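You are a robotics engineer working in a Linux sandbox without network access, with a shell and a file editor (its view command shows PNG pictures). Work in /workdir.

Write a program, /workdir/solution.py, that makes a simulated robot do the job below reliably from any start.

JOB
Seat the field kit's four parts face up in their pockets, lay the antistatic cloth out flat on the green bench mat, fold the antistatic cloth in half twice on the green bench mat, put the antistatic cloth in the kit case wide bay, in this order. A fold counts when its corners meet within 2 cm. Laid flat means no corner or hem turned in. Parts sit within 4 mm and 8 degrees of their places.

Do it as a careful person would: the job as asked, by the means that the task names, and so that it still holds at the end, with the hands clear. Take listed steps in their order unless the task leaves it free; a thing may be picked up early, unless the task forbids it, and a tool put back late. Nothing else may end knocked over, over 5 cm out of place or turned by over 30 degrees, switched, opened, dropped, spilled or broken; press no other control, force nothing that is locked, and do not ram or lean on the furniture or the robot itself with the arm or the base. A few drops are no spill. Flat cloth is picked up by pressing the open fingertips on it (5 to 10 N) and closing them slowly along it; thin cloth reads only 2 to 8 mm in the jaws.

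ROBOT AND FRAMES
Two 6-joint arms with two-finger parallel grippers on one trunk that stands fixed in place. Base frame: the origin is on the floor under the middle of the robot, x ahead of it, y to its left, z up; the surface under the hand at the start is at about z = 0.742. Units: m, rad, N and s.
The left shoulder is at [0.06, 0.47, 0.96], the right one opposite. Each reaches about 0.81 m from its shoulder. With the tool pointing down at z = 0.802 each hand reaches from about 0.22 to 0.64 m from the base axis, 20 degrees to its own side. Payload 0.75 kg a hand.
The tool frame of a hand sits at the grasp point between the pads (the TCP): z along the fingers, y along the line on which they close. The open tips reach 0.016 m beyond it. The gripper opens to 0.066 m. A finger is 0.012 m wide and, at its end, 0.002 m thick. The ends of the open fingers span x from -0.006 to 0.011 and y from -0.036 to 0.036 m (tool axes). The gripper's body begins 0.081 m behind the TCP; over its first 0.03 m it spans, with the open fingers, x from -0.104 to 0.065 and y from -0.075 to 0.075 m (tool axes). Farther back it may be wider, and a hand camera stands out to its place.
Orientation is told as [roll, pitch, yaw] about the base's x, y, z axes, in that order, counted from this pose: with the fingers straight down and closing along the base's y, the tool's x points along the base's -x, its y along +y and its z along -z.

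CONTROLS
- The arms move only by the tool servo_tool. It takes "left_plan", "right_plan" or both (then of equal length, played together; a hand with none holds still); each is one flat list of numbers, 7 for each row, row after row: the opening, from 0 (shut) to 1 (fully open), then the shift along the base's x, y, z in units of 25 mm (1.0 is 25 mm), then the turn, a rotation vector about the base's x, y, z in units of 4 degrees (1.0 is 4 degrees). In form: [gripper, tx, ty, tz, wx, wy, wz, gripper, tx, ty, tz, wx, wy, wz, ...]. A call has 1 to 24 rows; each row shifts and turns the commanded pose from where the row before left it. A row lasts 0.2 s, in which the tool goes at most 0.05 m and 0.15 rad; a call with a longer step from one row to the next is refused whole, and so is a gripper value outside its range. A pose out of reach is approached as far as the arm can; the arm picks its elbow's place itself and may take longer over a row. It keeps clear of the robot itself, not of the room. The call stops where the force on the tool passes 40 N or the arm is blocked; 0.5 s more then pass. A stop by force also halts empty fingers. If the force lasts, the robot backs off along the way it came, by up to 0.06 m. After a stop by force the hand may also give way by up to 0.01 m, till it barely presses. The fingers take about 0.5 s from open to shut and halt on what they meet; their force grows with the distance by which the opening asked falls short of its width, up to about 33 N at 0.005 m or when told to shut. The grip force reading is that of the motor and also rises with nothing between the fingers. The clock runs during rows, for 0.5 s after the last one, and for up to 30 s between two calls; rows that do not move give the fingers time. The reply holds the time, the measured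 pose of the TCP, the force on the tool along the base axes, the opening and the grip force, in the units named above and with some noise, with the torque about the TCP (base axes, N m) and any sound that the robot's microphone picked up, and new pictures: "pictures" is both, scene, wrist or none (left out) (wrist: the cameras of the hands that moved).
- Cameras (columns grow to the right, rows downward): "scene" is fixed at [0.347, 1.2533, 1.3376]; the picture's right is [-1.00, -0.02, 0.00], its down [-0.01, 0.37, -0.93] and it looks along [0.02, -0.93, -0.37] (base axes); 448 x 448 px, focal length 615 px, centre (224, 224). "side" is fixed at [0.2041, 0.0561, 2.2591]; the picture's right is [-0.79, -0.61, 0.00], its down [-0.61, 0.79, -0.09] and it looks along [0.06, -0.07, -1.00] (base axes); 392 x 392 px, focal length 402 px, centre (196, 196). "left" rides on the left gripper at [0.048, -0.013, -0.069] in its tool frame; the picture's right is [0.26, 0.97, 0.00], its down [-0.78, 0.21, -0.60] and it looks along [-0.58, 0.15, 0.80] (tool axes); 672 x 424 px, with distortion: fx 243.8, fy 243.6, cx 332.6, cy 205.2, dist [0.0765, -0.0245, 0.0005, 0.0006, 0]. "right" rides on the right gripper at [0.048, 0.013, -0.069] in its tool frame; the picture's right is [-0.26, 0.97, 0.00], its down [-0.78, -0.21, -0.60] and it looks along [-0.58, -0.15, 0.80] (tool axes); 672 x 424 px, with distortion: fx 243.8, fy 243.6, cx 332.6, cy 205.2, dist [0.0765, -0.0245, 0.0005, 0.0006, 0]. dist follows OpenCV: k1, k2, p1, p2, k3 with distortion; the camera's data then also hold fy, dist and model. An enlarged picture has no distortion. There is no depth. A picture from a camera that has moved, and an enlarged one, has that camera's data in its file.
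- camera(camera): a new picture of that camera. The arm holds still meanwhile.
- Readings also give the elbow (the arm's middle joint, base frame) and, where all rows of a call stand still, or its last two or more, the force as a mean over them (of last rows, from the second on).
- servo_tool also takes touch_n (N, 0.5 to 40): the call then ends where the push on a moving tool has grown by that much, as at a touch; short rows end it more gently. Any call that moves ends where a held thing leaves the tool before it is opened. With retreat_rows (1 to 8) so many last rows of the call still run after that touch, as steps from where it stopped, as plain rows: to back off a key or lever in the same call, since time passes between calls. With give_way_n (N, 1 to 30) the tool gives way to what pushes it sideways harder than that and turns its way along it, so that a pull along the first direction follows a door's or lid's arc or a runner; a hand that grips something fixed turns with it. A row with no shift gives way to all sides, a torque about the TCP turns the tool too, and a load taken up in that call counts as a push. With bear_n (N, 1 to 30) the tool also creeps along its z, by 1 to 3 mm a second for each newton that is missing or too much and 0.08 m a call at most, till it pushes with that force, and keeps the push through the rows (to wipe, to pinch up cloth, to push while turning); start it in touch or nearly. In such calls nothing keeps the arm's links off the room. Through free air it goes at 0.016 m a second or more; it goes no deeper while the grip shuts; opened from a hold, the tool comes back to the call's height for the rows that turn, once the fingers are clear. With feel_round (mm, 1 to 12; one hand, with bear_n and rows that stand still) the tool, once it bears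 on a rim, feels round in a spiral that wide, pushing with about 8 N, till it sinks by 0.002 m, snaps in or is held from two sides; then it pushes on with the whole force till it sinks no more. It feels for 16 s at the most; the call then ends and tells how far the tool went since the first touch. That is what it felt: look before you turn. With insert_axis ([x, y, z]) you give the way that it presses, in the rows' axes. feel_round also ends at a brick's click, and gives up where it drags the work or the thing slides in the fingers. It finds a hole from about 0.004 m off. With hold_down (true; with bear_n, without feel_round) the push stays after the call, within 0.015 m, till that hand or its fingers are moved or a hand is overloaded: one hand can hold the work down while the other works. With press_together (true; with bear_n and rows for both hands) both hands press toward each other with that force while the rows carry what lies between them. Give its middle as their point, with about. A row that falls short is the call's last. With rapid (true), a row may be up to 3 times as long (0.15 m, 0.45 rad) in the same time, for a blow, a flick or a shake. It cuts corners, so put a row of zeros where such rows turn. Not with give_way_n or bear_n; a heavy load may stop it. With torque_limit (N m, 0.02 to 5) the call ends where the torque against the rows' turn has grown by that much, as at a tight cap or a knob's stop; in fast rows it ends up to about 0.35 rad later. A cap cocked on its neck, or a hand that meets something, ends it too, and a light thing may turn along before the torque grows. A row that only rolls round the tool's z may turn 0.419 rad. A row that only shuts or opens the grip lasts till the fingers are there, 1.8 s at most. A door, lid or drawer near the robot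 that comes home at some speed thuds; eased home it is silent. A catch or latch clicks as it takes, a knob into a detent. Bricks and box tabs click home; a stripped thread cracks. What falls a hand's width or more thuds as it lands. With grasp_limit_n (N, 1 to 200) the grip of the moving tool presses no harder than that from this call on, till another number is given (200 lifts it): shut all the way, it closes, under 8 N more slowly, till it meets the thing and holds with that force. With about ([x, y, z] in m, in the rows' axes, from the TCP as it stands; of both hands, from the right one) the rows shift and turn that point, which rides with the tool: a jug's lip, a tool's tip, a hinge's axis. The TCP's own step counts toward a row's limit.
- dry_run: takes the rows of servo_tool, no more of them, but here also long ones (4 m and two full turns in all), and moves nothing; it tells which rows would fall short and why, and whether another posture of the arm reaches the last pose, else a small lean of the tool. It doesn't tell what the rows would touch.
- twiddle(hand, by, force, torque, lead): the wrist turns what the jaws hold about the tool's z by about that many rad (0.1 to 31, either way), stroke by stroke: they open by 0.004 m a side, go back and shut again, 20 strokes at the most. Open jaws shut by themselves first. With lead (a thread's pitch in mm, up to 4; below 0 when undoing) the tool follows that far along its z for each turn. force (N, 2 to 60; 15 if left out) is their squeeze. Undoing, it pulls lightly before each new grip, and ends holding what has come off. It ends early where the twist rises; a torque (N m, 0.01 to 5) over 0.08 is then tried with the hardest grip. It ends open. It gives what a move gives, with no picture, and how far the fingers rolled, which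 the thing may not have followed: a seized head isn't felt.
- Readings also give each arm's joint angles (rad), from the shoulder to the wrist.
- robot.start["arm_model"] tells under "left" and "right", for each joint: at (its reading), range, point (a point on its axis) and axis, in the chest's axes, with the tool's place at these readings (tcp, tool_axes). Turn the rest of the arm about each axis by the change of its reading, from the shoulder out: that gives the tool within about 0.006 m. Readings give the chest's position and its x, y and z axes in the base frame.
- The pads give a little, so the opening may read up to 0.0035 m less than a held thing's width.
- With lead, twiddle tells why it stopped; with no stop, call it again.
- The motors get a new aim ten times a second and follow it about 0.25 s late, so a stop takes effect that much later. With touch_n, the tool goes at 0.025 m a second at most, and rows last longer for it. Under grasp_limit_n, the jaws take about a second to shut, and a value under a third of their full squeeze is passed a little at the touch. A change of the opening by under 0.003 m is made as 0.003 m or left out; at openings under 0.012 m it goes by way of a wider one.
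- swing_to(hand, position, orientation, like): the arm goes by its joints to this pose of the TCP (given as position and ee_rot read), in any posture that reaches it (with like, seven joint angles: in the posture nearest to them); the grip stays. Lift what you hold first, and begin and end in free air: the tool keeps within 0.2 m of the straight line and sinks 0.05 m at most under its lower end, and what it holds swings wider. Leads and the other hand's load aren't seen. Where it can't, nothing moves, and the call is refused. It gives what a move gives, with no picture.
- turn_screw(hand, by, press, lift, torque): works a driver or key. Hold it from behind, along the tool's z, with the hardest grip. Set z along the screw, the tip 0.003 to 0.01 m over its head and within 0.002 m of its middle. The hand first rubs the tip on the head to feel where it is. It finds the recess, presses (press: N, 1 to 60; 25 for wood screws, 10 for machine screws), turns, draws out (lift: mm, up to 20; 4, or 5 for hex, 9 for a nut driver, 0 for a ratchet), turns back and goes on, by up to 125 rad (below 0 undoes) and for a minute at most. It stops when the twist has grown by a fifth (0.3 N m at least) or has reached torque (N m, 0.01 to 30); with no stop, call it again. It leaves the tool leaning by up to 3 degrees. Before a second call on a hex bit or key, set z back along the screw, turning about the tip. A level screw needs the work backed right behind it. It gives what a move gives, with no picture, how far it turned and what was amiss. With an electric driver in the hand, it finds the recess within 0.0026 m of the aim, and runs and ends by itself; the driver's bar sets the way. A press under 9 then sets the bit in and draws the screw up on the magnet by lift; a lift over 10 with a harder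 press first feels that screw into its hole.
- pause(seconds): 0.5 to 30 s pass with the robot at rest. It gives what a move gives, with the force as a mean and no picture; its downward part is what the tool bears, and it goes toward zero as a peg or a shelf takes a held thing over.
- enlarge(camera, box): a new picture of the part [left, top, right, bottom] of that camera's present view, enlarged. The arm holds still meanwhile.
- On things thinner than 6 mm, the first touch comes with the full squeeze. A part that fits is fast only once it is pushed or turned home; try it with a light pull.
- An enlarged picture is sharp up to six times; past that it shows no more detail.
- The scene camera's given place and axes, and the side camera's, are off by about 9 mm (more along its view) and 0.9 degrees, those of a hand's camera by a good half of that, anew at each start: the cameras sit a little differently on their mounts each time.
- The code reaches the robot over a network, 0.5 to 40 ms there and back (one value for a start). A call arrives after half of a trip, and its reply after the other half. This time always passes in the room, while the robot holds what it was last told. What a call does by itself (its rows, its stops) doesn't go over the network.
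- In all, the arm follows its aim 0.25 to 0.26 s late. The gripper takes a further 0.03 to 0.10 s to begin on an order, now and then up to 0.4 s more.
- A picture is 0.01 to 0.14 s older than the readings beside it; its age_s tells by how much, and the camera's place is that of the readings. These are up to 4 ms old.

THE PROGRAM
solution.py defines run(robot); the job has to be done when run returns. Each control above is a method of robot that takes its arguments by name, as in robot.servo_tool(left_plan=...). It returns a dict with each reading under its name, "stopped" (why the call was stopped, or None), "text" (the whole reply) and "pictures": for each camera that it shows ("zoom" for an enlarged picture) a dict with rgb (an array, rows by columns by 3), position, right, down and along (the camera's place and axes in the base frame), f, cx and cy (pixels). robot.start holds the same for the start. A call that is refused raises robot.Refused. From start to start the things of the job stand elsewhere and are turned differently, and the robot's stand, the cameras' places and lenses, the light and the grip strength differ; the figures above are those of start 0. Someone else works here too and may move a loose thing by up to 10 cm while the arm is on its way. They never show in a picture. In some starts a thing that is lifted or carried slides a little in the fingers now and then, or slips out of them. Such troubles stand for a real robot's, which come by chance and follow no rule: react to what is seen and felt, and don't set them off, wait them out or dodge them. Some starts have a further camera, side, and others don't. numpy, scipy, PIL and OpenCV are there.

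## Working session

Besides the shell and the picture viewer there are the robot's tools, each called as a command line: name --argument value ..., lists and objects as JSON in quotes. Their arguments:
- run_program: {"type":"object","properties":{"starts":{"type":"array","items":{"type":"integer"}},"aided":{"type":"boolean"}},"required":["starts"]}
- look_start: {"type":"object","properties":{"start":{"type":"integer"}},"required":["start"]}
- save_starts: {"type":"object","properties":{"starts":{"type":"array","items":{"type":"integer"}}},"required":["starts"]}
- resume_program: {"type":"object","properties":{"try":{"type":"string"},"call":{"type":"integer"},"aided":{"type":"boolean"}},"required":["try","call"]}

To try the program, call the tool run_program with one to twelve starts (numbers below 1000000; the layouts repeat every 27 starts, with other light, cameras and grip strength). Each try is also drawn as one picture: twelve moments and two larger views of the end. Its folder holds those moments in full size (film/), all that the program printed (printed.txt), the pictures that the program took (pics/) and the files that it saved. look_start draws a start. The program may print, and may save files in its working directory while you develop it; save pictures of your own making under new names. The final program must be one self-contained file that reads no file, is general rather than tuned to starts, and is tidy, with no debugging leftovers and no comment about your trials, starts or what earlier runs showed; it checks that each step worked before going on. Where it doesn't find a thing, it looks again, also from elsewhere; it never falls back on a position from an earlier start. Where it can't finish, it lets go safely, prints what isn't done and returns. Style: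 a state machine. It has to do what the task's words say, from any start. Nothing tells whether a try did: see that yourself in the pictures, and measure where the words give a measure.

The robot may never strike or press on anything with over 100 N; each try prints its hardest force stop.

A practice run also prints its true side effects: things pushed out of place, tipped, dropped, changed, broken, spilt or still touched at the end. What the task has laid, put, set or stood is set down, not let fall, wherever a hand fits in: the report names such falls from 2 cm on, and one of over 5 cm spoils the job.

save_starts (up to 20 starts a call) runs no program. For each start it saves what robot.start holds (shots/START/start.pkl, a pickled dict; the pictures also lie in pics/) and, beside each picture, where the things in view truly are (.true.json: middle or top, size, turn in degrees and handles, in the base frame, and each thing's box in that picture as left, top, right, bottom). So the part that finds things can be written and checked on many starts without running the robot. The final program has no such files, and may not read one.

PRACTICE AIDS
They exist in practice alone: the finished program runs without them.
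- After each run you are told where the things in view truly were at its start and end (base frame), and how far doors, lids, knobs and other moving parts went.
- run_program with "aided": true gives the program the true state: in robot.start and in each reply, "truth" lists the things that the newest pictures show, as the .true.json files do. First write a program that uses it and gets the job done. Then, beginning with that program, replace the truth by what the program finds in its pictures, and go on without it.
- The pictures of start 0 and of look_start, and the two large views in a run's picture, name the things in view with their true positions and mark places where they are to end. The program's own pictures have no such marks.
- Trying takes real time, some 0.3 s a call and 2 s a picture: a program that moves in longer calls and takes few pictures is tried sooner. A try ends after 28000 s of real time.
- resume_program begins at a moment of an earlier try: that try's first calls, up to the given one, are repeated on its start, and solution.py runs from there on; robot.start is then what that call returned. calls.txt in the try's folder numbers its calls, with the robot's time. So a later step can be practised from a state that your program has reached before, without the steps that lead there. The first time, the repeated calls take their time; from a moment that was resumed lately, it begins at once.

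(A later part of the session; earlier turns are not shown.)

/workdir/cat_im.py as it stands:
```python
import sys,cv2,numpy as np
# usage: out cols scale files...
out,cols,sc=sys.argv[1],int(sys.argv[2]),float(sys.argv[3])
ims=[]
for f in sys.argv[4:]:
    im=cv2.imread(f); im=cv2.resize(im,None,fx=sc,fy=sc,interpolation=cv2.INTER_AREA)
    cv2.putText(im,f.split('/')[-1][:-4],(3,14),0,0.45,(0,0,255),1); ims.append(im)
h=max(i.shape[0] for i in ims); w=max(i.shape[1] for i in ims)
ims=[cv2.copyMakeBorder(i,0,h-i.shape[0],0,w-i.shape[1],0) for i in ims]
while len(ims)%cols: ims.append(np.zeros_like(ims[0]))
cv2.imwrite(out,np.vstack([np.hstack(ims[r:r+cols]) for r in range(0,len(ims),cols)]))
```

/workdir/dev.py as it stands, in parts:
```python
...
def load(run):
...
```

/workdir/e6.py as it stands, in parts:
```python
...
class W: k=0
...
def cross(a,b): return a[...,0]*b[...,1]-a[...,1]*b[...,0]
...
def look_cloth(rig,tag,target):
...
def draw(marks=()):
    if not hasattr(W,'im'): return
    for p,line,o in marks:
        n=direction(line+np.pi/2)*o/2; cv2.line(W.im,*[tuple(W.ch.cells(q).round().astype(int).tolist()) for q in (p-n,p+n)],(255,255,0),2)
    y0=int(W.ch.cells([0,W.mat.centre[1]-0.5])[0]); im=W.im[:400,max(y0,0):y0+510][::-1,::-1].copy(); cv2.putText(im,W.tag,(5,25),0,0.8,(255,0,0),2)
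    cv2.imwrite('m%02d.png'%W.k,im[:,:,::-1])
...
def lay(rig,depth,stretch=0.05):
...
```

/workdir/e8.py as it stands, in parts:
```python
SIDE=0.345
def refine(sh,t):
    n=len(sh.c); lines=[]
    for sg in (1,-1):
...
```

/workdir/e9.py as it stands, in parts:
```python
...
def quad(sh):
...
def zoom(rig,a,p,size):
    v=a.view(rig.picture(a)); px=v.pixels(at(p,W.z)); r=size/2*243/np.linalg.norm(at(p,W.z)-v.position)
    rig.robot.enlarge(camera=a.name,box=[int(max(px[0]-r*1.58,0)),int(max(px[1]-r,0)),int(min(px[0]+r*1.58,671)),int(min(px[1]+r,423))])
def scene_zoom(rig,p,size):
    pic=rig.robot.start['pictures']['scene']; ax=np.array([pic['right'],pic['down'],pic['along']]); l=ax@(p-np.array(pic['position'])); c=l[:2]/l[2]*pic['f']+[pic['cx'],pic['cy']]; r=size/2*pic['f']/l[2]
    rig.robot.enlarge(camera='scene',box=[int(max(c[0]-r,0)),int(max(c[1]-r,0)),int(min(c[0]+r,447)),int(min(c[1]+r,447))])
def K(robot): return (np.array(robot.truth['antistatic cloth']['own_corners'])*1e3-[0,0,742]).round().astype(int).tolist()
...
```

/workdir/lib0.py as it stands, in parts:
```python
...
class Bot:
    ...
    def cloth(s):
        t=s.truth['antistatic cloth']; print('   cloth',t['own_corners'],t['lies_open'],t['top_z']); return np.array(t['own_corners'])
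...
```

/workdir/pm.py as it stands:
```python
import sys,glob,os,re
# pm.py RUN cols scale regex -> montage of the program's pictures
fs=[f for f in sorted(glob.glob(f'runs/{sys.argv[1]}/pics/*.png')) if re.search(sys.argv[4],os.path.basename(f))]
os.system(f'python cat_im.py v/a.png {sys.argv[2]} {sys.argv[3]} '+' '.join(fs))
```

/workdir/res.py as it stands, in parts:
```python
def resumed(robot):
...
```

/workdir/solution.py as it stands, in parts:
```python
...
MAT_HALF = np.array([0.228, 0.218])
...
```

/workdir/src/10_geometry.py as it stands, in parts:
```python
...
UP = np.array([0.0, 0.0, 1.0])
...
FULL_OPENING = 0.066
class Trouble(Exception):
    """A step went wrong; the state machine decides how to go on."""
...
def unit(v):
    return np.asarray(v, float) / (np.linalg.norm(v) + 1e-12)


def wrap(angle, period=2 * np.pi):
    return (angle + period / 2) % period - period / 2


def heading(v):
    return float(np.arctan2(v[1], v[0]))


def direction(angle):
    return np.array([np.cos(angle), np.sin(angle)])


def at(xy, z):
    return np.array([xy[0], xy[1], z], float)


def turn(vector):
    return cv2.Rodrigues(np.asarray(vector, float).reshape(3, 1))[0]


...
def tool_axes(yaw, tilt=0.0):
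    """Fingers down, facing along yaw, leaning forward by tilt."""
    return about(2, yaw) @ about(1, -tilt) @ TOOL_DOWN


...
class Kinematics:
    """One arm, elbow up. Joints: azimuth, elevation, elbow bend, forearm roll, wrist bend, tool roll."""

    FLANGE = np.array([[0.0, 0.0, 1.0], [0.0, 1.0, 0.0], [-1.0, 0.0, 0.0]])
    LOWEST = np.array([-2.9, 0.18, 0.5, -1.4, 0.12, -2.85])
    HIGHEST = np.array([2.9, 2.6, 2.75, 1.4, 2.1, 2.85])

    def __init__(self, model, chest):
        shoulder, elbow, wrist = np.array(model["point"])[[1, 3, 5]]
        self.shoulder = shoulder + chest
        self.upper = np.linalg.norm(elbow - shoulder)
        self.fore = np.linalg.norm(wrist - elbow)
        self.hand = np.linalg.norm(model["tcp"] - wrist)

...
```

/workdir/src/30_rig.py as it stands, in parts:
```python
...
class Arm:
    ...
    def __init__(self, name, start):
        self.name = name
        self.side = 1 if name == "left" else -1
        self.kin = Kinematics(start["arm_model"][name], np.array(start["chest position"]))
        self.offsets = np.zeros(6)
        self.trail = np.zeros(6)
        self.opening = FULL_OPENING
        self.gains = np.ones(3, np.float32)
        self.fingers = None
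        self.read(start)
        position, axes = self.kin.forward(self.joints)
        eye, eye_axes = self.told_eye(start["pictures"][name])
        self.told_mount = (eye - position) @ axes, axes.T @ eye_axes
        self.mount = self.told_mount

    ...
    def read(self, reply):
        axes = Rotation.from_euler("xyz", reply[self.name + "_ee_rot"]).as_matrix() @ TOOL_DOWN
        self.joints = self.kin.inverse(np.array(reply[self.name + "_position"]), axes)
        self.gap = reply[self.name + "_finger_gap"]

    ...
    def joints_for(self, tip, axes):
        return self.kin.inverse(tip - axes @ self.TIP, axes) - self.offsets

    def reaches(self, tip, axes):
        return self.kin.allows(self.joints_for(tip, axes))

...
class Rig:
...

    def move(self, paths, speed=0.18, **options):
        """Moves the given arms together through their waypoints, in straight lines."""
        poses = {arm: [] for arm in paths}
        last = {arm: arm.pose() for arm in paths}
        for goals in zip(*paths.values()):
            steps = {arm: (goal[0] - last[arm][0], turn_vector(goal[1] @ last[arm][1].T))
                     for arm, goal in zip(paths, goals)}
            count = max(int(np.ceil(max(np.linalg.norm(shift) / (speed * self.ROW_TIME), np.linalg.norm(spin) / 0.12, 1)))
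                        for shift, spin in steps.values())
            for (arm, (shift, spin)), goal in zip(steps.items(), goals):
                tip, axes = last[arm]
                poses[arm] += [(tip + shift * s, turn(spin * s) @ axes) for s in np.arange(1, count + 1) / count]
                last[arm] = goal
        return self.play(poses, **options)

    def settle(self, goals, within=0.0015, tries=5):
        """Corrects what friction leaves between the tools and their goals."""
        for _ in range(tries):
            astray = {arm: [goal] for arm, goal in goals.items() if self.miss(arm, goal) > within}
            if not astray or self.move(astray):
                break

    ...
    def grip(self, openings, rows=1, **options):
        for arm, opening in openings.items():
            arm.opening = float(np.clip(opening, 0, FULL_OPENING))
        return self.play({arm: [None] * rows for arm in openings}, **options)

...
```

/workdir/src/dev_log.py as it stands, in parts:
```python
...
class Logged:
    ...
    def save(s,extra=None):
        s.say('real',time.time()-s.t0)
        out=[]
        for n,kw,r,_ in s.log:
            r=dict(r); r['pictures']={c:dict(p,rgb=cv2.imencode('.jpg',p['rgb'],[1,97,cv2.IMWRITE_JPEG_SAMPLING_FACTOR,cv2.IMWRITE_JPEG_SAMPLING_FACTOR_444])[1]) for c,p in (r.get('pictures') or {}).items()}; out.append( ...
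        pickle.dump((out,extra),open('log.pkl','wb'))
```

```bash
cd /workdir && python - <<'E'
import pickle,json,glob
st=pickle.load(open('shots/0/start.pkl','rb'))
print(st['arm_model']['left']['range'])
t=json.load(open(glob.glob('shots/0/pics/*side.true.json')[0]))
for x in (t if isinstance(t,list) else t.get('things',t)): print(json.dumps(x)[:420])
E
ls runs | tail -20; tail -5 runs/018_start4/log.txt | cut -c1-300; grep " P " runs/01[89]_start4/log.txt runs/02*/log.txt | cut -c1-120
```

```text
[[-3.05433, 3.05433], [-1.81514, 1.22173], [0.0, 0.0], [0.03491, 3.10669], [-3.05433, 3.05433], [-1.8326, 2.19911], [-3.05433, 3.05433]]
{"name": "strap tester", "centre": [0.325, 0.189, 0.757], "size": [0.036, 0.056, 0.034], "yaw": -122.0, "tilt": 0, "foot_top_z": [0.74, 0.774], "box": [144, 235, 159, 252]}
{"name": "earthing block", "centre": [0.408, 0.454, 0.759], "size": [0.04, 0.04, 0.039], "yaw": 27.0, "tilt": 0, "foot_top_z": [0.74, 0.779], "box": [81, 280, 96, 294]}
{"name": "fuse pack", "centre": [0.279, 0.435, 0.757], "size": [0.05, 0.022, 0.034], "yaw": 113.0, "tilt": 0, "foot_top_z": [0.74, 0.774], "box": [114, 297, 121, 313]}
{"name": "cord reel", "centre": [0.311, 0.295, 0.756], "size": [0.049, 0.049, 0.033], "yaw": -133.0, "tilt": 0, "foot_top_z": [0.74, 0.773], "box": [134, 261, 144, 275]}
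{"name": "antistatic cloth", "centre": [0.436, -0.445, 0.758], "corners": [[0.321, -0.469, 0.748], [0.456, -0.538, 0.747], [0.57, -0.463, 0.742], [0.4, -0.352, 0.757]], "top_z": 0.803, "own_corners": [[0.333, -0.471, 0.741], [0.387, -0.389, 0.741], [0.523, -0.493, 0.741], [0.456, -0.532, 0.767]], "lies_open": 0.24, "box": [207, 66, 259, 118]}
{"name": "green bench mat", "top": [0.5, -0.09, 0.742], "size": [0.436, 0.456], "yaw": -90.0}
{"name": "kit case wide bay", "top": [0.565, 0.272, 0.744], "size": [0.216, 0.216], "yaw": -90.0}
{"name": "kit case", "centre": [0.528, 0.272, 0.753], "size": [0.3, 0.228, 0.026], "yaw": -180.0, "tilt": 0, "foot_top_z": [0.74, 0.766], "box": [43, 179, 146, 277]}
009_start4
009_start5
010_start10
011_start0
011_start1
011_start10
011_start2
011_start3
011_start4
012_start4
013_start0
014_start4
015_start4
016_start4
017_start4
018_start4
019_start4
020_start4
021_start4
022_start4
29 t374 area 0.0294 len 0.236 [([0.505, 0.072], 89), ([0.333, 0.031], 95), ([0.55, -0.062], 97), ([0.378, -0.124], 107)]
40 t389 P left packet tilt 0.16 0.0041 0.0031 OK
47 t397 0.0031
54 t404 [[0.557, 0.173, 0.745], [0.494, 0.196, 0.764], [0.498, 0.181, 0.749], [0.538, 0.178, 0.745]] 0.28
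54 t404 real 219.8055
runs/018_start4/log.txt:17 t352 P left scoopfold tilt 0.26 0.0044 0.002 OK
runs/018_start4/log.txt:17 t352 P right scoop2 tilt 0.21 0.0027 0.0027 OK
runs/018_start4/log.txt:40 t389 P left packet tilt 0.16 0.0041 0.0031 OK
runs/020_start4/log.txt:27 t314 P right X 3 0.034 tilt 0.04 0.0027 0.0027 OK
runs/021_start4/log.txt:29 t317 P right X 3 0.034 tilt 0.04 0.0027 0.0027 OK
runs/021_start4/log.txt:49 t338 P left X 200 0.034 tilt 0.04 0.0017 0.0017 OK
runs/021_start4/log.txt:71 t360 P right X 3 0.044 tilt 0.03 0.0027 0.0027 OK
runs/021_start4/log.txt:91 t380 P left X 3 0.044 tilt 0.03 0.0034 0.002 OK
runs/022_start4/log.txt:30 t366 P right margin tilt 0.00 0.0 0.0 fail
runs/022_start4/log.txt:44 t381 P right margin tilt 0.00 0.0027 0.0027 OK
runs/022_start4/log.txt:59 t397 P left scoopfold tilt 0.35 0.0 0.0 fail
runs/022_start4/log.txt:72 t411 P left scoopfold tilt 0.35 0.0017 0.0017 OK
```

```bash
cd /workdir && sed -i 's/0.12, -2.85\])/0.12, -2.97])/; s/2.1, 2.85\])/2.1, 2.97])/' src/10_geometry.py
cat > src/50_pinch.py <<'E'


# ---------------------------------------------------------------- taking up cloth

GRIPPER_BODY = np.array([[x, y * side, -0.097] for x, y in ((-0.104, 0.04), (0.0, 0.075), (0.065, 0.05)) for side in (1, -1)])


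def leaned(axes, towards, angle):
    """The tool with its body leaning towards a level direction."""
    return turn(np.cross(UP, at(unit(towards), 0)) * angle) @ axes


def body_height(tip, axes):
    return tip[2] + (GRIPPER_BODY @ axes.T)[:, 2].min()


def within_reach(arm, tip, yaw, floor, leans=()):
    """The pose nearest to the wanted one that the arm reaches with the gripper's body above the floor."""
    bearing = arm.bearing(tip)
    outwards = direction(bearing)
    for shortfall in np.arange(0, 0.3, 0.01):
        for tilt, untwist in sorted(itertools.product(np.arange(0, 1.5, 0.04), np.arange(0, 1.3, 0.2)), key=sum):
            axes = tool_axes(bearing + np.clip(yaw - bearing, untwist - 3.1, 3.1 - untwist))
            for towards, angle in (*leans, (-outwards, tilt)):
                axes = leaned(axes, towards, angle)
            point = tip - at(outwards, 0) * shortfall
            point[2] += max(0, floor + 0.008 - body_height(point, axes))
            if arm.reaches(point, axes):
                return point, axes
    raise Trouble("the %s hand can't get there" % arm.name)


class Pinch:
    """A place to take up cloth. In a scoop the outer finger starts beside the cloth and sweeps its edge in."""

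    def __init__(self, point, inward, opening, scoop=False, facing=None, lean=0.0):
        self.point, self.inward, self.opening, self.scoop = point, unit(inward), opening, scoop
        self.facing, self.lean = facing, lean

    @classmethod
    def at_edge(cls, edge, inward, bite, **options):
        return cls(edge + unit(inward) * (bite - 0.006) / 2, inward, bite + 0.006, True, **options)

    def held_point(self):
        return self.point + self.inward * self.opening / 2 * self.scoop

    def pose(self, arm, level, most_twist=0.7):
        """Yaw and axes with both fingertips on the level and room to press, or None."""
        bearing = arm.bearing(self.point)
        facing = bearing if self.facing is None else self.facing
        yaw = bearing + wrap(facing + wrap(heading(self.inward) + np.pi / 2 - facing, np.pi) - bearing)
        tip, off_line = at(self.point, level), wrap(bearing - yaw, np.pi)
        choices = itertools.product(np.arange(0, min(most_twist, abs(off_line)) + 0.01, 0.1), np.arange(self.lean, 0.76, 0.05))
        for twist, tilt in sorted(choices, key=lambda choice: 2 * choice[0] + choice[1]):
            twisted = yaw + twist * np.sign(off_line)
            axes = tool_axes(twisted, tilt * np.sign(np.cos(yaw - bearing)))
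            if (all(arm.reaches(tip + axes[:, 2] * depth, axes) for depth in (0.02, -0.05))
                    and arm.joints_for(tip, axes)[2] > 0.62 and body_height(tip, axes) > level + 0.006):
                return twisted, leaned(axes, -self.inward, 0.002 * self.scoop / self.opening)
        return None


def close_on_cloth(rig, slides, force):
    """Presses the open fingers down and shuts them, sliding each tool so that its inner finger stays put."""
    rig.grip({arm: arm.opening for arm in slides}, 6, bear_n=force)
    start = {arm: arm.pose()[0] for arm in slides}
    width = {arm: arm.opening for arm in slides}
    led = {arm: np.zeros(3) for arm in slides}
    count = int(np.ceil(max(width.values()) / 0.009))
    for step in range(0 if any(slide.any() for slide in slides.values()) else 1, count + 1):
        rows = {}
        for arm, slide in slides.items():
            behind = slide * width[arm] / 2 * max(step - 1, 0) / count - (arm.pose()[0] - start[arm]) * [1, 1, 0]
            shift = slide * (width[arm] / 2 / count if step else 0.008) + 0.7 * behind + 1e-4 * UP
            led[arm] += shift
            opening = width[arm] * (1 - step / count)
            rows[arm] = [((arm.opening + opening) / 2, shift / 2), (opening, shift / 2)]
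        if rig.shift(rows, bear_n=force):
            led = {arm: arm.pose()[0] - start[arm] for arm in slides}
    rig.shift({arm: [(0, (arm.pose()[0] - start[arm] - led[arm]) * [0.8, 0.8, 0] + 0.006 * UP)] + [(0, 3e-5 * UP)] * 2
               for arm in slides})


def take_up(rig, level, choices, force=9, lift=0.035):
    """Tries each arm's pinches in turn till all hold cloth. Returns the pinches that hold, or None."""
    waiting, held = {arm: list(pinches) for arm, pinches in choices.items()}, {}
    for attempt in itertools.count():
        pinches = {arm: left.pop(0) for arm, left in waiting.items()}
        poses = {arm: pinch.pose(arm, level) for arm, pinch in pinches.items()}
        if any(pose is None for pose in poses.values()):
            log('no pose')
            break
        goals, slides = {}, {}
        for arm, pinch in pinches.items():
            arm.opening, (arm.yaw, axes) = pinch.opening, poses[arm]
            goals[arm] = at(pinch.point, level + 0.005 + 0.002 * pinch.scoop), axes
            closing = axes[:, 1] * [1, 1, 0]
            slides[arm] = closing * np.sign(closing[:2] @ pinch.inward) * pinch.scoop
            draw([(pinch.point, arm.yaw, pinch.opening)])

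        def above(height):
            return {arm: (tip + height * UP, axes) for arm, (tip, axes) in goals.items()}
        heights = (0.03,) if attempt else (0.09, 0.03)
        if rig.move({arm: [above(height)[arm] for height in heights] for arm in goals}, 0.2):
            break
        rig.settle(above(0.02), 0.002, 2)
        rig.move({arm: [goal] for arm, goal in goals.items()}, 0.06)
        rig.settle(goals, 0.0015, 2)
        close_on_cloth(rig, slides, force)
        rig.move({arm: [(arm.pose()[0] + lift * UP, goals[arm][1])] for arm in goals}, 0.05)
        for arm, pinch in pinches.items():
            log('P', arm.name, pinch.scoop, pinch.opening, 'tilt %.2f' % np.arccos(-goals[arm][1][2, 2]), arm.gap, 'OK' if arm.gap > 0.0012 else 'fail')
            if arm.gap > 0.0012:
                held[arm] = pinch
                del waiting[arm]
        if not waiting:
            return held
        if not all(waiting.values()):
            break
    let_go(rig, list(choices))
    return None


def let_go(rig, arms, opening=0.026, away=(0.0, 0.0)):
    rig.grip({arm: opening for arm in arms}, 2)
    rig.move({arm: [(arm.pose()[0] + at(away, 0.06), arm.pose()[1])] for arm in arms}, 0.1)


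class Pair:
    """Both hands with cloth between them, moved as one. The angle is that of the line from right to left."""

    def __init__(self, rig, level):
        self.rig, self.level = rig, level
        left, right = (arm.pose()[0][:2] for arm in rig.arms)
        self.centre, self.span = (left + right) / 2, np.linalg.norm(left - right)
        self.angle = np.pi / 2 + wrap(heading(left - right) - np.pi / 2)
        self.twists = {arm: arm.yaw - self.angle for arm in rig.arms}

    def poses(self, centre, height, angle, pitch=0.0, splay=0.0):
        """Pitch leans both tools' bodies towards the robot's side of the line, splay leans them apart."""
        along = direction(angle)
        return {arm: within_reach(arm, at(centre + along * arm.side * self.span / 2, self.level + height),
                                  angle + self.twists[arm], self.level,
                                  [(along * arm.side, splay), (direction(angle + np.pi / 2), pitch)])
                for arm in self.rig.arms}

    def carry(self, stations, speed, **options):
        poses = [self.poses(*station) for station in stations]
        return self.rig.move({arm: [pose[arm] for pose in poses] for arm in self.rig.arms}, speed, **options)
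E
python - <<'E'
import re
s=open('/workdir/src/30_rig.py').read()
s=s.replace('''    def move(self, paths, speed''','''    def shift(self, steps, **options):
        """Plays plain rows, each an opening and a shift of the commanded pose."""
        reply = self.robot.servo_tool(**options, **{
            arm.name + "_plan": [float(value) for opening, shift in rows
                                 for value in (opening / FULL_OPENING, *(shift / 0.025), 0, 0, 0)]
            for arm, rows in steps.items()})
        for arm in self.arms:
            arm.read(reply)
        for arm, rows in steps.items():
            arm.opening = rows[-1][0]
        return reply["stopped"]

    def move(self, paths, speed''')
s=s.replace("        self.opening = FULL_OPENING\n        self.gains","        self.opening = FULL_OPENING\n        self.yaw = 0.0\n        self.gains")
open('/workdir/src/30_rig.py','w').write(s)
# slim dev helpers: keep only what the new experiments need
e6=open('/workdir/e6.py').read(); e8=open('/workdir/e8.py').read(); e9=open('/workdir/e9.py').read()
def fn(src,name):
    m=re.search(r'^(def|class) %s\b.*?(?=^\S)'%name,src+'\nX',re.S|re.M); return m.group(0)
out='SIDE=0.345\nclass W: k=0\n'+''.join(fn(e6,n) for n in 'cloth_mask resample cross Tip Shape over look_cloth draw'.split())+''.join(fn(e9,n) for n in 'quad zoom scene_zoom K'.split())+fn(e8,'refine')+fn(e8,'hems')
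open('/workdir/f0.py','w').write(out)
E
cat > f1m.py <<'E'
WHICH=4
def run(robot):
    global log
    robot=Logged(robot); log=robot.say; rig=resumed(robot); L,R=rig.arms
    try:
        near=W.mat.centre[0]-MAT_HALF[0]; left=W.mat.centre[1]+MAT_HALF[1]
        sh=look_cloth(rig,'fold1',W.mat.centre+[-0.1,0]); nl,nr,fr,fl=quad(sh); log('quad',nl,nr,fr,fl)
        mn,mf=(nl+nr)/2,(fl+fr)/2; u=unit(mf-mn); v=np.array([u[1],-u[0]])
        take_up(rig,W.z,{R:[Pinch.at_edge(mf,-u,b) for b in(0.038,0.046)]},8)
        p=R.pose(); rig.move({R:[(p[0]+0.005*UP,leaned(p[1],u,0.5))]},pictures='wrist'); log(K(robot))
        take_up(rig,W.z,{L:[Pinch(mn+i*u,u,o,lean=0.25) for i,o in((0.01,0.034),(0.014,0.044))]},8)
        P=Pair(rig,W.z); log('span',P.span,P.angle); rig.grip({L:0,R:0},1,pictures='both')
        a0,a1=P.angle,np.radians(60); way=direction(a1+np.pi/2); end=np.array([0.47,0.0])-direction(a1)*P.span/2; start=end-way*0.2; H=0.1725; pit=0.8; sp=0.35
        s=P.carry([(P.centre,0.09,a0,-0.1,sp),(P.centre,H+0.035,a0,0,sp),((P.centre+start)/2,H+0.035,(a0+a1)/2,pit/2,sp),(start,H+0.035,a1,pit,sp)],0.1)
        rig.grip({L:0,R:0},3); log('hung',L.gap,R.gap,K(robot)); scene_zoom(rig,at(start,W.z+0.12),0.35)
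        s=P.carry([(start+(end-start)*k,h,a1,pit,sp) for k,h in((0,H),(0.3,H*0.75),(0.6,H*0.42),(0.88,0.035),(1,0.016))],0.08,pictures='wrist')
        log([ (a.pose()[0],np.degrees(a.joints).round()) for a in rig.arms]); scene_zoom(rig,at(end,W.z+0.03),0.35); log(K(robot))
        let_go(rig,rig.arms,0.024,way*0.02)
        sh=look_cloth(rig,'fold2',W.mat.centre+[-0.05,0.0]); zoom(rig,R,sh.centre,0.3); print(K(robot))
    finally: robot.save({a.name:(a.offsets,a.mount,a.gains) for a in rig.arms})
E
cat > b.sh <<'E'
cat src/[1-4]*.py src/dev_log.py e4.py f0.py src/[5-9]*.py res.py $@ > solution.py && python -m py_compile solution.py
E
sh b.sh f1m.py
```

```text
(no output)
```

resume_program --try "012_start4" --call 238 --aided true

```text
start 4: the program crashed; ended at 379 s after 40 calls; force stops 0; side effects: fk cloth is still touched; picture: runs/023_start4/film.png
truly, at the start (base frame, m): strap tester middle [0.316, 0.225, 0.757], turned 111.0 degrees; earthing block middle [0.443, 0.462, 0.759], turned -124.0 degrees; fuse pack middle [0.331, 0.481, 0.757], turned 179.0 degrees; cord reel middle [0.303, 0.305, 0.756], turned 123.0 degrees; antistatic cloth middle [0.511, -0.452, 0.757], its own corners [[0.38, -0.437, 0.741], [0.513, -0.388, 0.741], [0.569, -0.545, 0.741], [0.492, -0.563, 0.741]], 27% lying open; green bench mat top [0.5, -0.09, 0.742], turned -90.0 degrees; kit case wide bay top [0.565, 0.272, 0.744], turned -90.0 degrees; kit case middle [0.528, 0.272, 0.753], turned -180.0 degrees
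truly, at the end (base frame, m): strap tester middle [0.316, 0.225, 0.757], turned 111.0 degrees; earthing block middle [0.443, 0.462, 0.759], turned -124.0 degrees; fuse pack middle [0.331, 0.481, 0.757], turned 179.0 degrees; cord reel middle [0.303, 0.305, 0.756], turned 123.0 degrees; antistatic cloth middle [0.588, -0.146, 0.897], its own corners [[0.598, -0.22, 0.835], [0.52, -0.216, 0.82], [0.536, -0.228, 0.812], [0.605, -0.202, 0.816]], 11% lying open; green bench mat top [0.5, -0.09, 0.742], turned -90.0 degrees; kit case wide bay top [0.565, 0.272, 0.744], turned -90.0 degrees; kit case middle [0.529, 0.272, 0.753], turned -180.0 degrees
Traceback (most recent call last):
  File "solution.py", line 841, in run
    s=P.carry([(start+(end-start)*k,h,a1,pit,sp) for k,h in((0,H),(0.3,H*0.75),(0.6,H*0.42),(0.88,0.035),(1,0.016))],0.08,pictures='wrist')
  File "solution.py", line 814, in carry
    poses = [self.poses(*station) for station in stations]
             ~~~~~~~~~~^^^^^^^^^^
  File "solution.py", line 808, in poses
    return {arm: within_reach(arm, at(centre + along * arm.side * self.span / 2, self.level + height),
                 ~~~~~~~~~~~~^^^^^^^^^^^^^^^^^^^^^^^^^^^^^^^^^^^^^^^^^^^^^^^^^^^^^^^^^^^^^^^^^^^^^^^^^
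  File "solution.py", line 696, in within_reach
    raise Trouble("the %s hand can't get there" % arm.name)
<run_path>.Trouble: the right hand can't get there
```

```bash
cd /workdir && cat runs/023_start4/log.txt | cut -c1-260; ls runs/023_start4/pics; python pm.py 023_start4 3 0.7 '0(1[5-9]|[23].)_'
```

```text
8 t338 fold1 [[0.454, 0.107, 0.745], [0.443, -0.234, 0.764], [0.459, -0.237, 0.748], [0.456, 0.109, 0.743]] 0.51 0.764
8 t338 area 0.0582 len 0.378 [([0.288, -0.234], 92), ([0.288, 0.103], 94), ([0.458, -0.233], 96), ([0.454, 0.104], 97)]
8 t338 quad [0.2882 0.1055] [ 0.2901 -0.2358] [ 0.4607 -0.2347] [0.4589 0.1062]
22 t354 P right True 0.044 tilt 0.05 0.0037 OK
23 t355 [[467, 88, 2], [453, -215, 20], [469, -214, 3], [462, 87, 1]]
35 t370 P left False 0.034 tilt 0.25 0.0024 OK
35 t370 span 0.1172 3.0746
39 t379 hung 0.0024 0.0037 [[599, -220, 93], [520, -216, 78], [536, -228, 70], [606, -202, 74]]
40 t379 real 132.2557
279_right.json
279_right.png
283_left.json
283_left.png
284_right.json
284_right.png
287_right.json
287_right.png
303_right.json
303_right.png
317_left.json
317_left.png
317_right.json
317_right.png
317_scene.json
317_scene.png
321_zoom.json
321_zoom.pngTraceback (most recent call last):
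  File "/workdir/cat_im.py", line 8, in <module>
    h=max(i.shape[0] for i in ims); w=max(i.shape[1] for i in ims)
ValueError: max() iterable argument is empty
```

View /workdir/v/a.png

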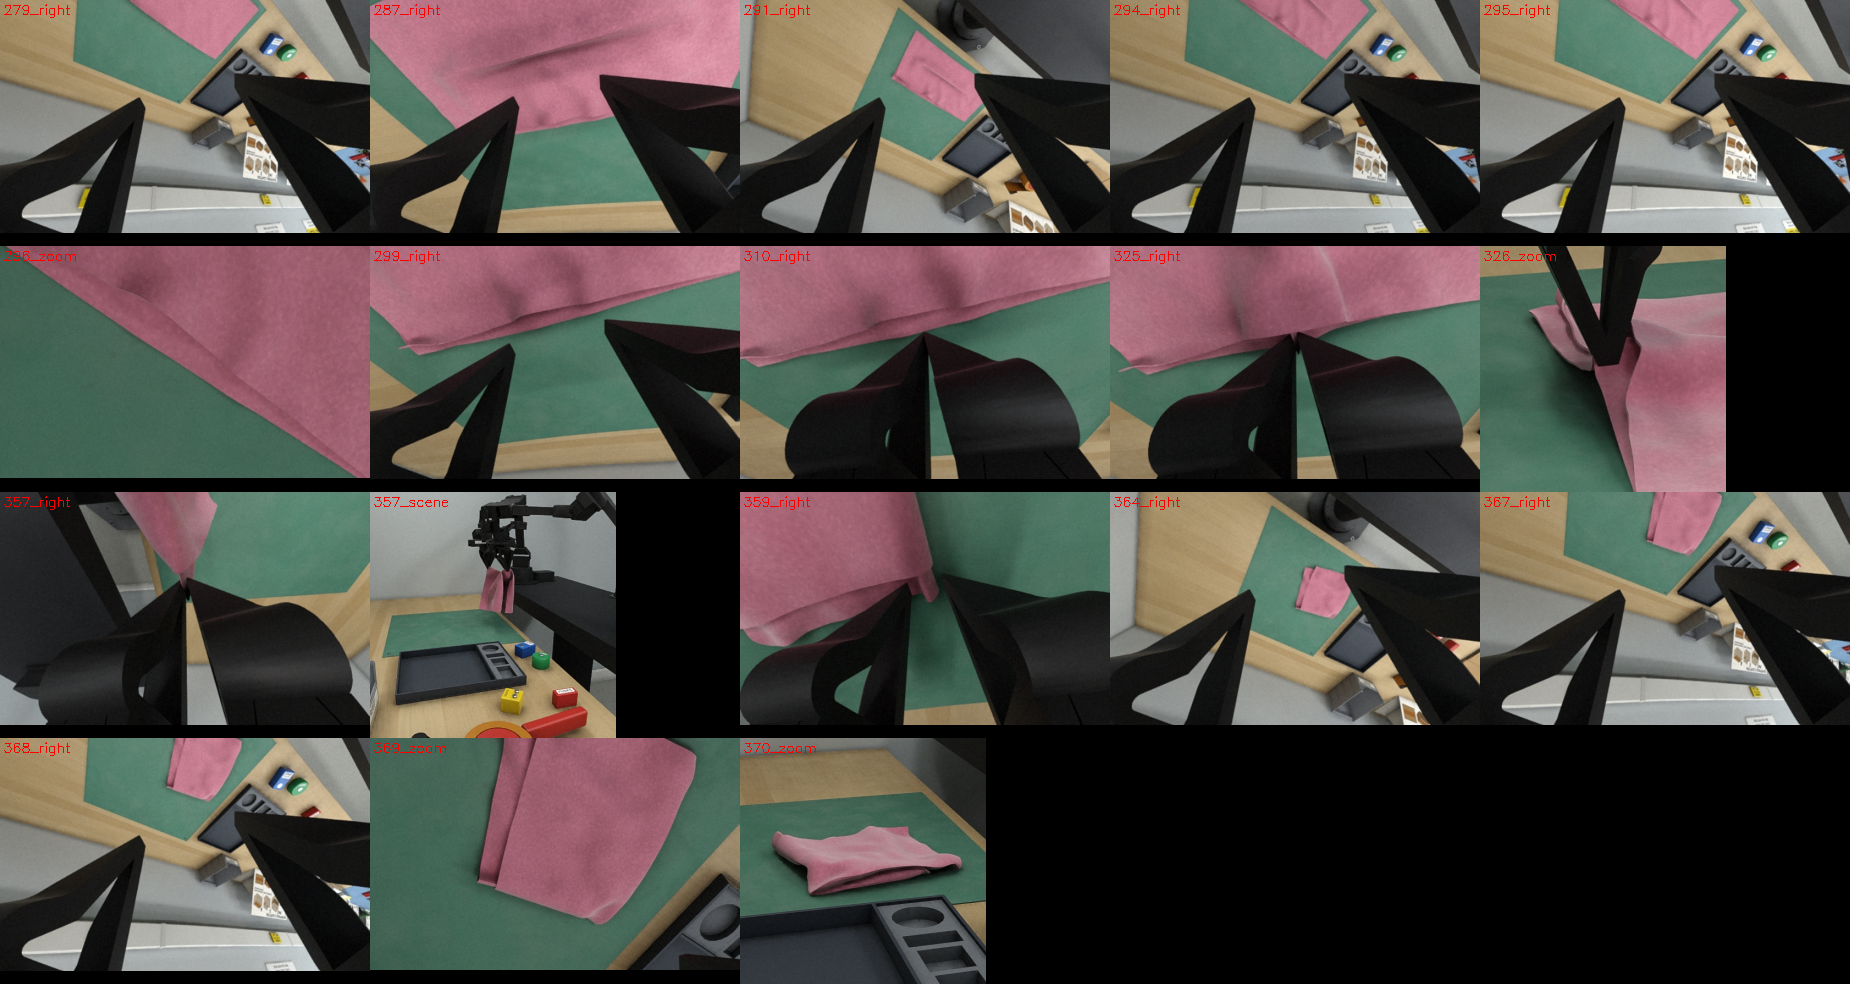

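```bash
cd /workdir && python pm.py 023_start4 3 0.6 '^3'
```

```text
(no output)
```

View /workdir/v/a.png

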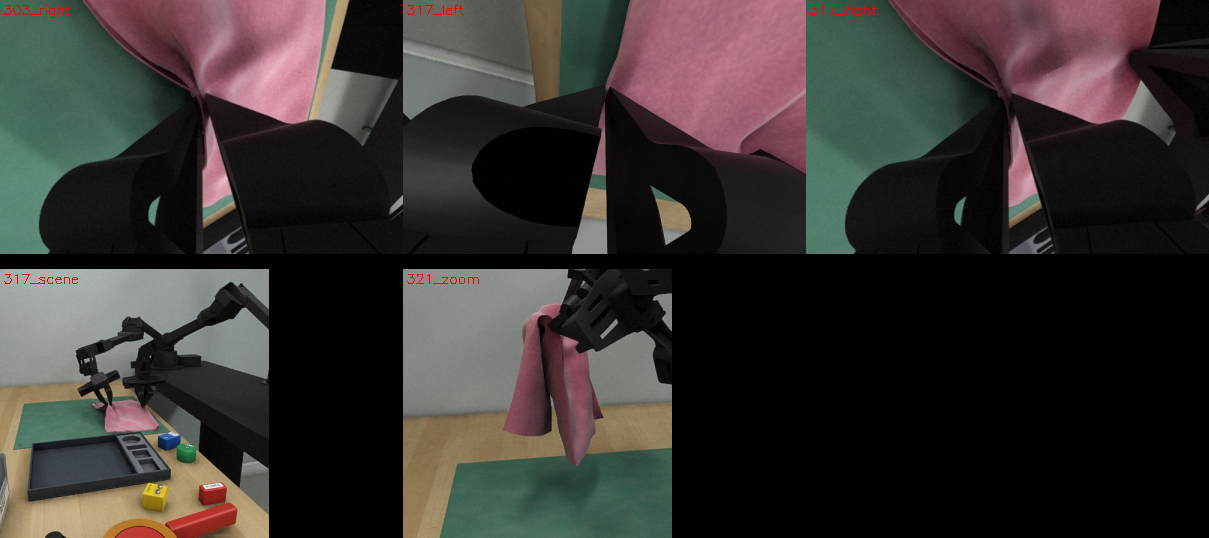

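```bash
cd /workdir && cat > /tmp/k.py <<'E'
from dev import *
L_,rig,V,extra=load('023_start4'); L,R=rig.arms
a1=np.radians(60); way=direction(a1+np.pi/2); along=direction(a1)
for a,yaw in((L,-1.57-2.03),(R,1.57-2.03)):
  for k,h in((0,0.17),(0.6,0.07),(1,0.016)):
    c=np.array([0.47,0])-along*0.058-way*0.2*(1-k)+along*a.side*0.058
    ax=leaned(leaned(tool_axes(yaw),along*a.side,0.35),way,0.8)
    print(a.name,c,a.joints_for(at(c,0.742+h),ax),body_height(at(c,h),ax))
E
PYTHONPATH=. python /tmp/k.py
```

```text
Traceback (most recent call last):
  File "/tmp/k.py", line 1, in <module>
    from dev import *
  File "/workdir/dev.py", line 2, in <module>
    exec(''.join(open(f).read() for f in sorted(glob.glob('/workdir/src/[0-9]*.py'))))
    ~~~~^^^^^^^^^^^^^^^^^^^^^^^^^^^^^^^^^^^^^^^^^^^^^^^^^^^^^^^^^^^^^^^^^^^^^^^^^^^^^^
  File "<string>", line 3, in <module>
ModuleNotFoundError: No module named 'cv2'
```

```bash
cd /workdir && python - < /tmp/k.py
```

```text
left [ 0.6432 -0.1   ] [-0.7249  0.1368 -0.0027 -0.2414  0.9067  3.1382] 0.14925037300700672
left [ 0.5393 -0.04  ] [-0.7685  0.4537  0.9498 -0.6307  0.305  -2.7093] 0.049250373007006715
left [0.47 0.  ] [-0.8098  0.5506  1.3876 -2.2219  0.2012 -1.1174] -0.004749626992993295
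right [ 0.5852 -0.2005] [ 0.6819  0.8879  1.389  -1.0947  0.5962  1.6456] 0.17632132404100218
right [ 0.4813 -0.1405] [ 0.9448  0.771   1.5915 -1.431   0.6735  2.2655] 0.07632132404100217
right [ 0.412  -0.1005] [ 1.1334  0.6419  1.587  -1.4477  0.7662  2.4837] 0.02232132404100217
```

```bash
cd /workdir && python - <<'E'
s=open('src/50_pinch.py').read()
s=s.replace("sorted(itertools.product(np.arange(0, 1.5, 0.04), np.arange(0, 1.3, 0.2)), key=sum):","sorted(itertools.product(np.arange(-0.6, 1.5, 0.04), np.arange(0, 1.3, 0.2)),\n                                    key=lambda choice: abs(choice[0]) + choice[1]):")
s=s.replace("def poses(self, centre, height, angle, pitch=0.0, splay=0.0):","def poses(self, centre, height, angle, pitch=(0.0, 0.0), splay=0.0):")
s=s.replace("(direction(angle + np.pi / 2), pitch)])\n                for arm in self.rig.arms}","(direction(angle + np.pi / 2), own_pitch)])\n                for arm, own_pitch in zip(self.rig.arms, pitch)}")
open('src/50_pinch.py','w').write(s)
s=open('src/10_geometry.py').read()
s=s.replace("0.5, -1.4, 0.12,","0.5, -1.9, 0.2,").replace("2.75, 1.4, 2.1","2.75, 1.9, 2.1")
open('src/10_geometry.py','w').write(s)
E
cat > f1m.py <<'E'
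WHICH=4
def run(robot):
    global log
    robot=Logged(robot); log=robot.say; rig=resumed(robot); L,R=rig.arms
    try:
        L.yaw,R.yaw=-np.pi/2,np.pi/2
        P=Pair(rig,W.z); log('span',P.span,P.angle)
        a0,a1=P.angle,np.radians(120); way=direction(a1-np.pi/2); end=np.array([0.52,0.01])-direction(a1)*P.span/2; start=end-way*0.27; H=0.1725; pit=np.array([-0.5,0.0]); sp=0.35
        s=P.carry([(P.centre,0.09,a0,(-0.25,0),sp),(P.centre,H+0.035,a0,(-0.25,0),sp),((P.centre+start)/2,H+0.035,(a0+a1)/2,pit/2,sp),(start,H+0.035,a1,pit,sp)],0.1)
        rig.grip({L:0,R:0},3); log('hung',L.gap,R.gap,K(robot)); scene_zoom(rig,at(start,W.z+0.12),0.35)
        for part in (((0,H),(0.3,H*0.75),(0.55,H*0.45)),((0.8,0.04),(1,0.016))):
            s=P.carry([(start+(end-start)*k,h,a1,pit,sp) for k,h in part],0.08,pictures='wrist')
            log([ (a.pose()[0],np.degrees(a.joints).round()) for a in rig.arms]); scene_zoom(rig,at(end-0.08*way,W.z+0.03),0.35); log(K(robot))
        let_go(rig,rig.arms,0.024,way*0.02)
        sh=look_cloth(rig,'fold2',W.mat.centre+[-0.05,0.0]); zoom(rig,R,sh.centre,0.3); print(K(robot))
    finally: robot.save({a.name:(a.offsets,a.mount,a.gains) for a in rig.arms})
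E
sh b.sh f1m.py; tail -8 runs/023_start4/calls.txt | cut -c1-150
```

```text
271 367.3 s servo_tool
272 368.4 s servo_tool
273 369.8 s servo_tool
274 370.5 s servo_tool
275 376.0 s servo_tool
276 377.6 s servo_tool
277 378.7 s servo_tool
278 378.7 s enlarge
```

resume_program --try "023_start4" --call 274 --aided true

```text
start 4: the program ran to its end; ended at 393 s after 19 calls; force stops 0; side effects: none; picture: runs/024_start4/film.png
truly, at the start (base frame, m): strap tester middle [0.316, 0.225, 0.757], turned 111.0 degrees; earthing block middle [0.443, 0.462, 0.759], turned -124.0 degrees; fuse pack middle [0.331, 0.481, 0.757], turned 179.0 degrees; cord reel middle [0.303, 0.305, 0.756], turned 123.0 degrees; antistatic cloth middle [0.511, -0.452, 0.757], its own corners [[0.38, -0.437, 0.741], [0.513, -0.388, 0.741], [0.569, -0.545, 0.741], [0.492, -0.563, 0.741]], 27% lying open; green bench mat top [0.5, -0.09, 0.742], turned -90.0 degrees; kit case wide bay top [0.565, 0.272, 0.744], turned -90.0 degrees; kit case middle [0.528, 0.272, 0.753], turned -180.0 degrees
truly, at the end (base frame, m): strap tester middle [0.316, 0.225, 0.757], turned 111.0 degrees; earthing block middle [0.443, 0.462, 0.759], turned -124.0 degrees; fuse pack middle [0.331, 0.481, 0.757], turned 179.0 degrees; cord reel middle [0.303, 0.305, 0.756], turned 123.0 degrees; antistatic cloth middle [0.5, -0.083, 0.748], its own corners [[0.508, -0.181, 0.743], [0.474, -0.2, 0.763], [0.48, -0.213, 0.745], [0.476, -0.175, 0.743]], 28% lying open; green bench mat top [0.5, -0.09, 0.742], turned -90.0 degrees; kit case wide bay top [0.565, 0.272, 0.744], turned -90.0 degrees
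[[508, -181, 1], [474, -200, 21], [480, -213, 3], [476, -175, 1]]
```

```bash
cd /workdir && cat runs/024_start4/log.txt | cut -c1-260; python pm.py 024_start4 4 0.6 'zoom'
```

```text
1 t372 span 0.1174 3.0796
3 t377 hung 0.0024 0.0037 [[368, -249, 75], [301, -293, 102], [314, -298, 88], [367, -232, 52]]
5 t381 [(array([ 0.4124, -0.0474,  0.8216]), array([-46.,  24.,  40., -34.,  65., 111.])), (array([ 0.4707, -0.1535,  0.818 ]), array([ 31.,  37.,  62.,  17.,  67., -15.]))]
6 t381 [[442, -214, 2], [385, -238, 18], [396, -253, 2], [396, -213, 1]]
7 t384 [(array([0.5164, 0.0099, 0.7568]), array([-34.,  13.,  33., -41.,  61., 131.])), (array([ 0.5785, -0.0913,  0.7588]), array([ 31.,  14.,  30.,  21.,  60., -19.]))]
8 t384 [[508, -181, 1], [471, -195, 24], [481, -212, 4], [477, -175, 1]]
17 t393 fold2 [[0.508, -0.181, 0.743], [0.474, -0.2, 0.763], [0.48, -0.213, 0.745], [0.476, -0.175, 0.743]] 0.28 0.769
17 t393 area 0.0316 len 0.246 [([0.621, -0.095], 90), ([0.527, 0.03], 93), ([0.48, -0.209], 94), ([0.375, -0.079], 100)]
19 t393 real 59.5327
```

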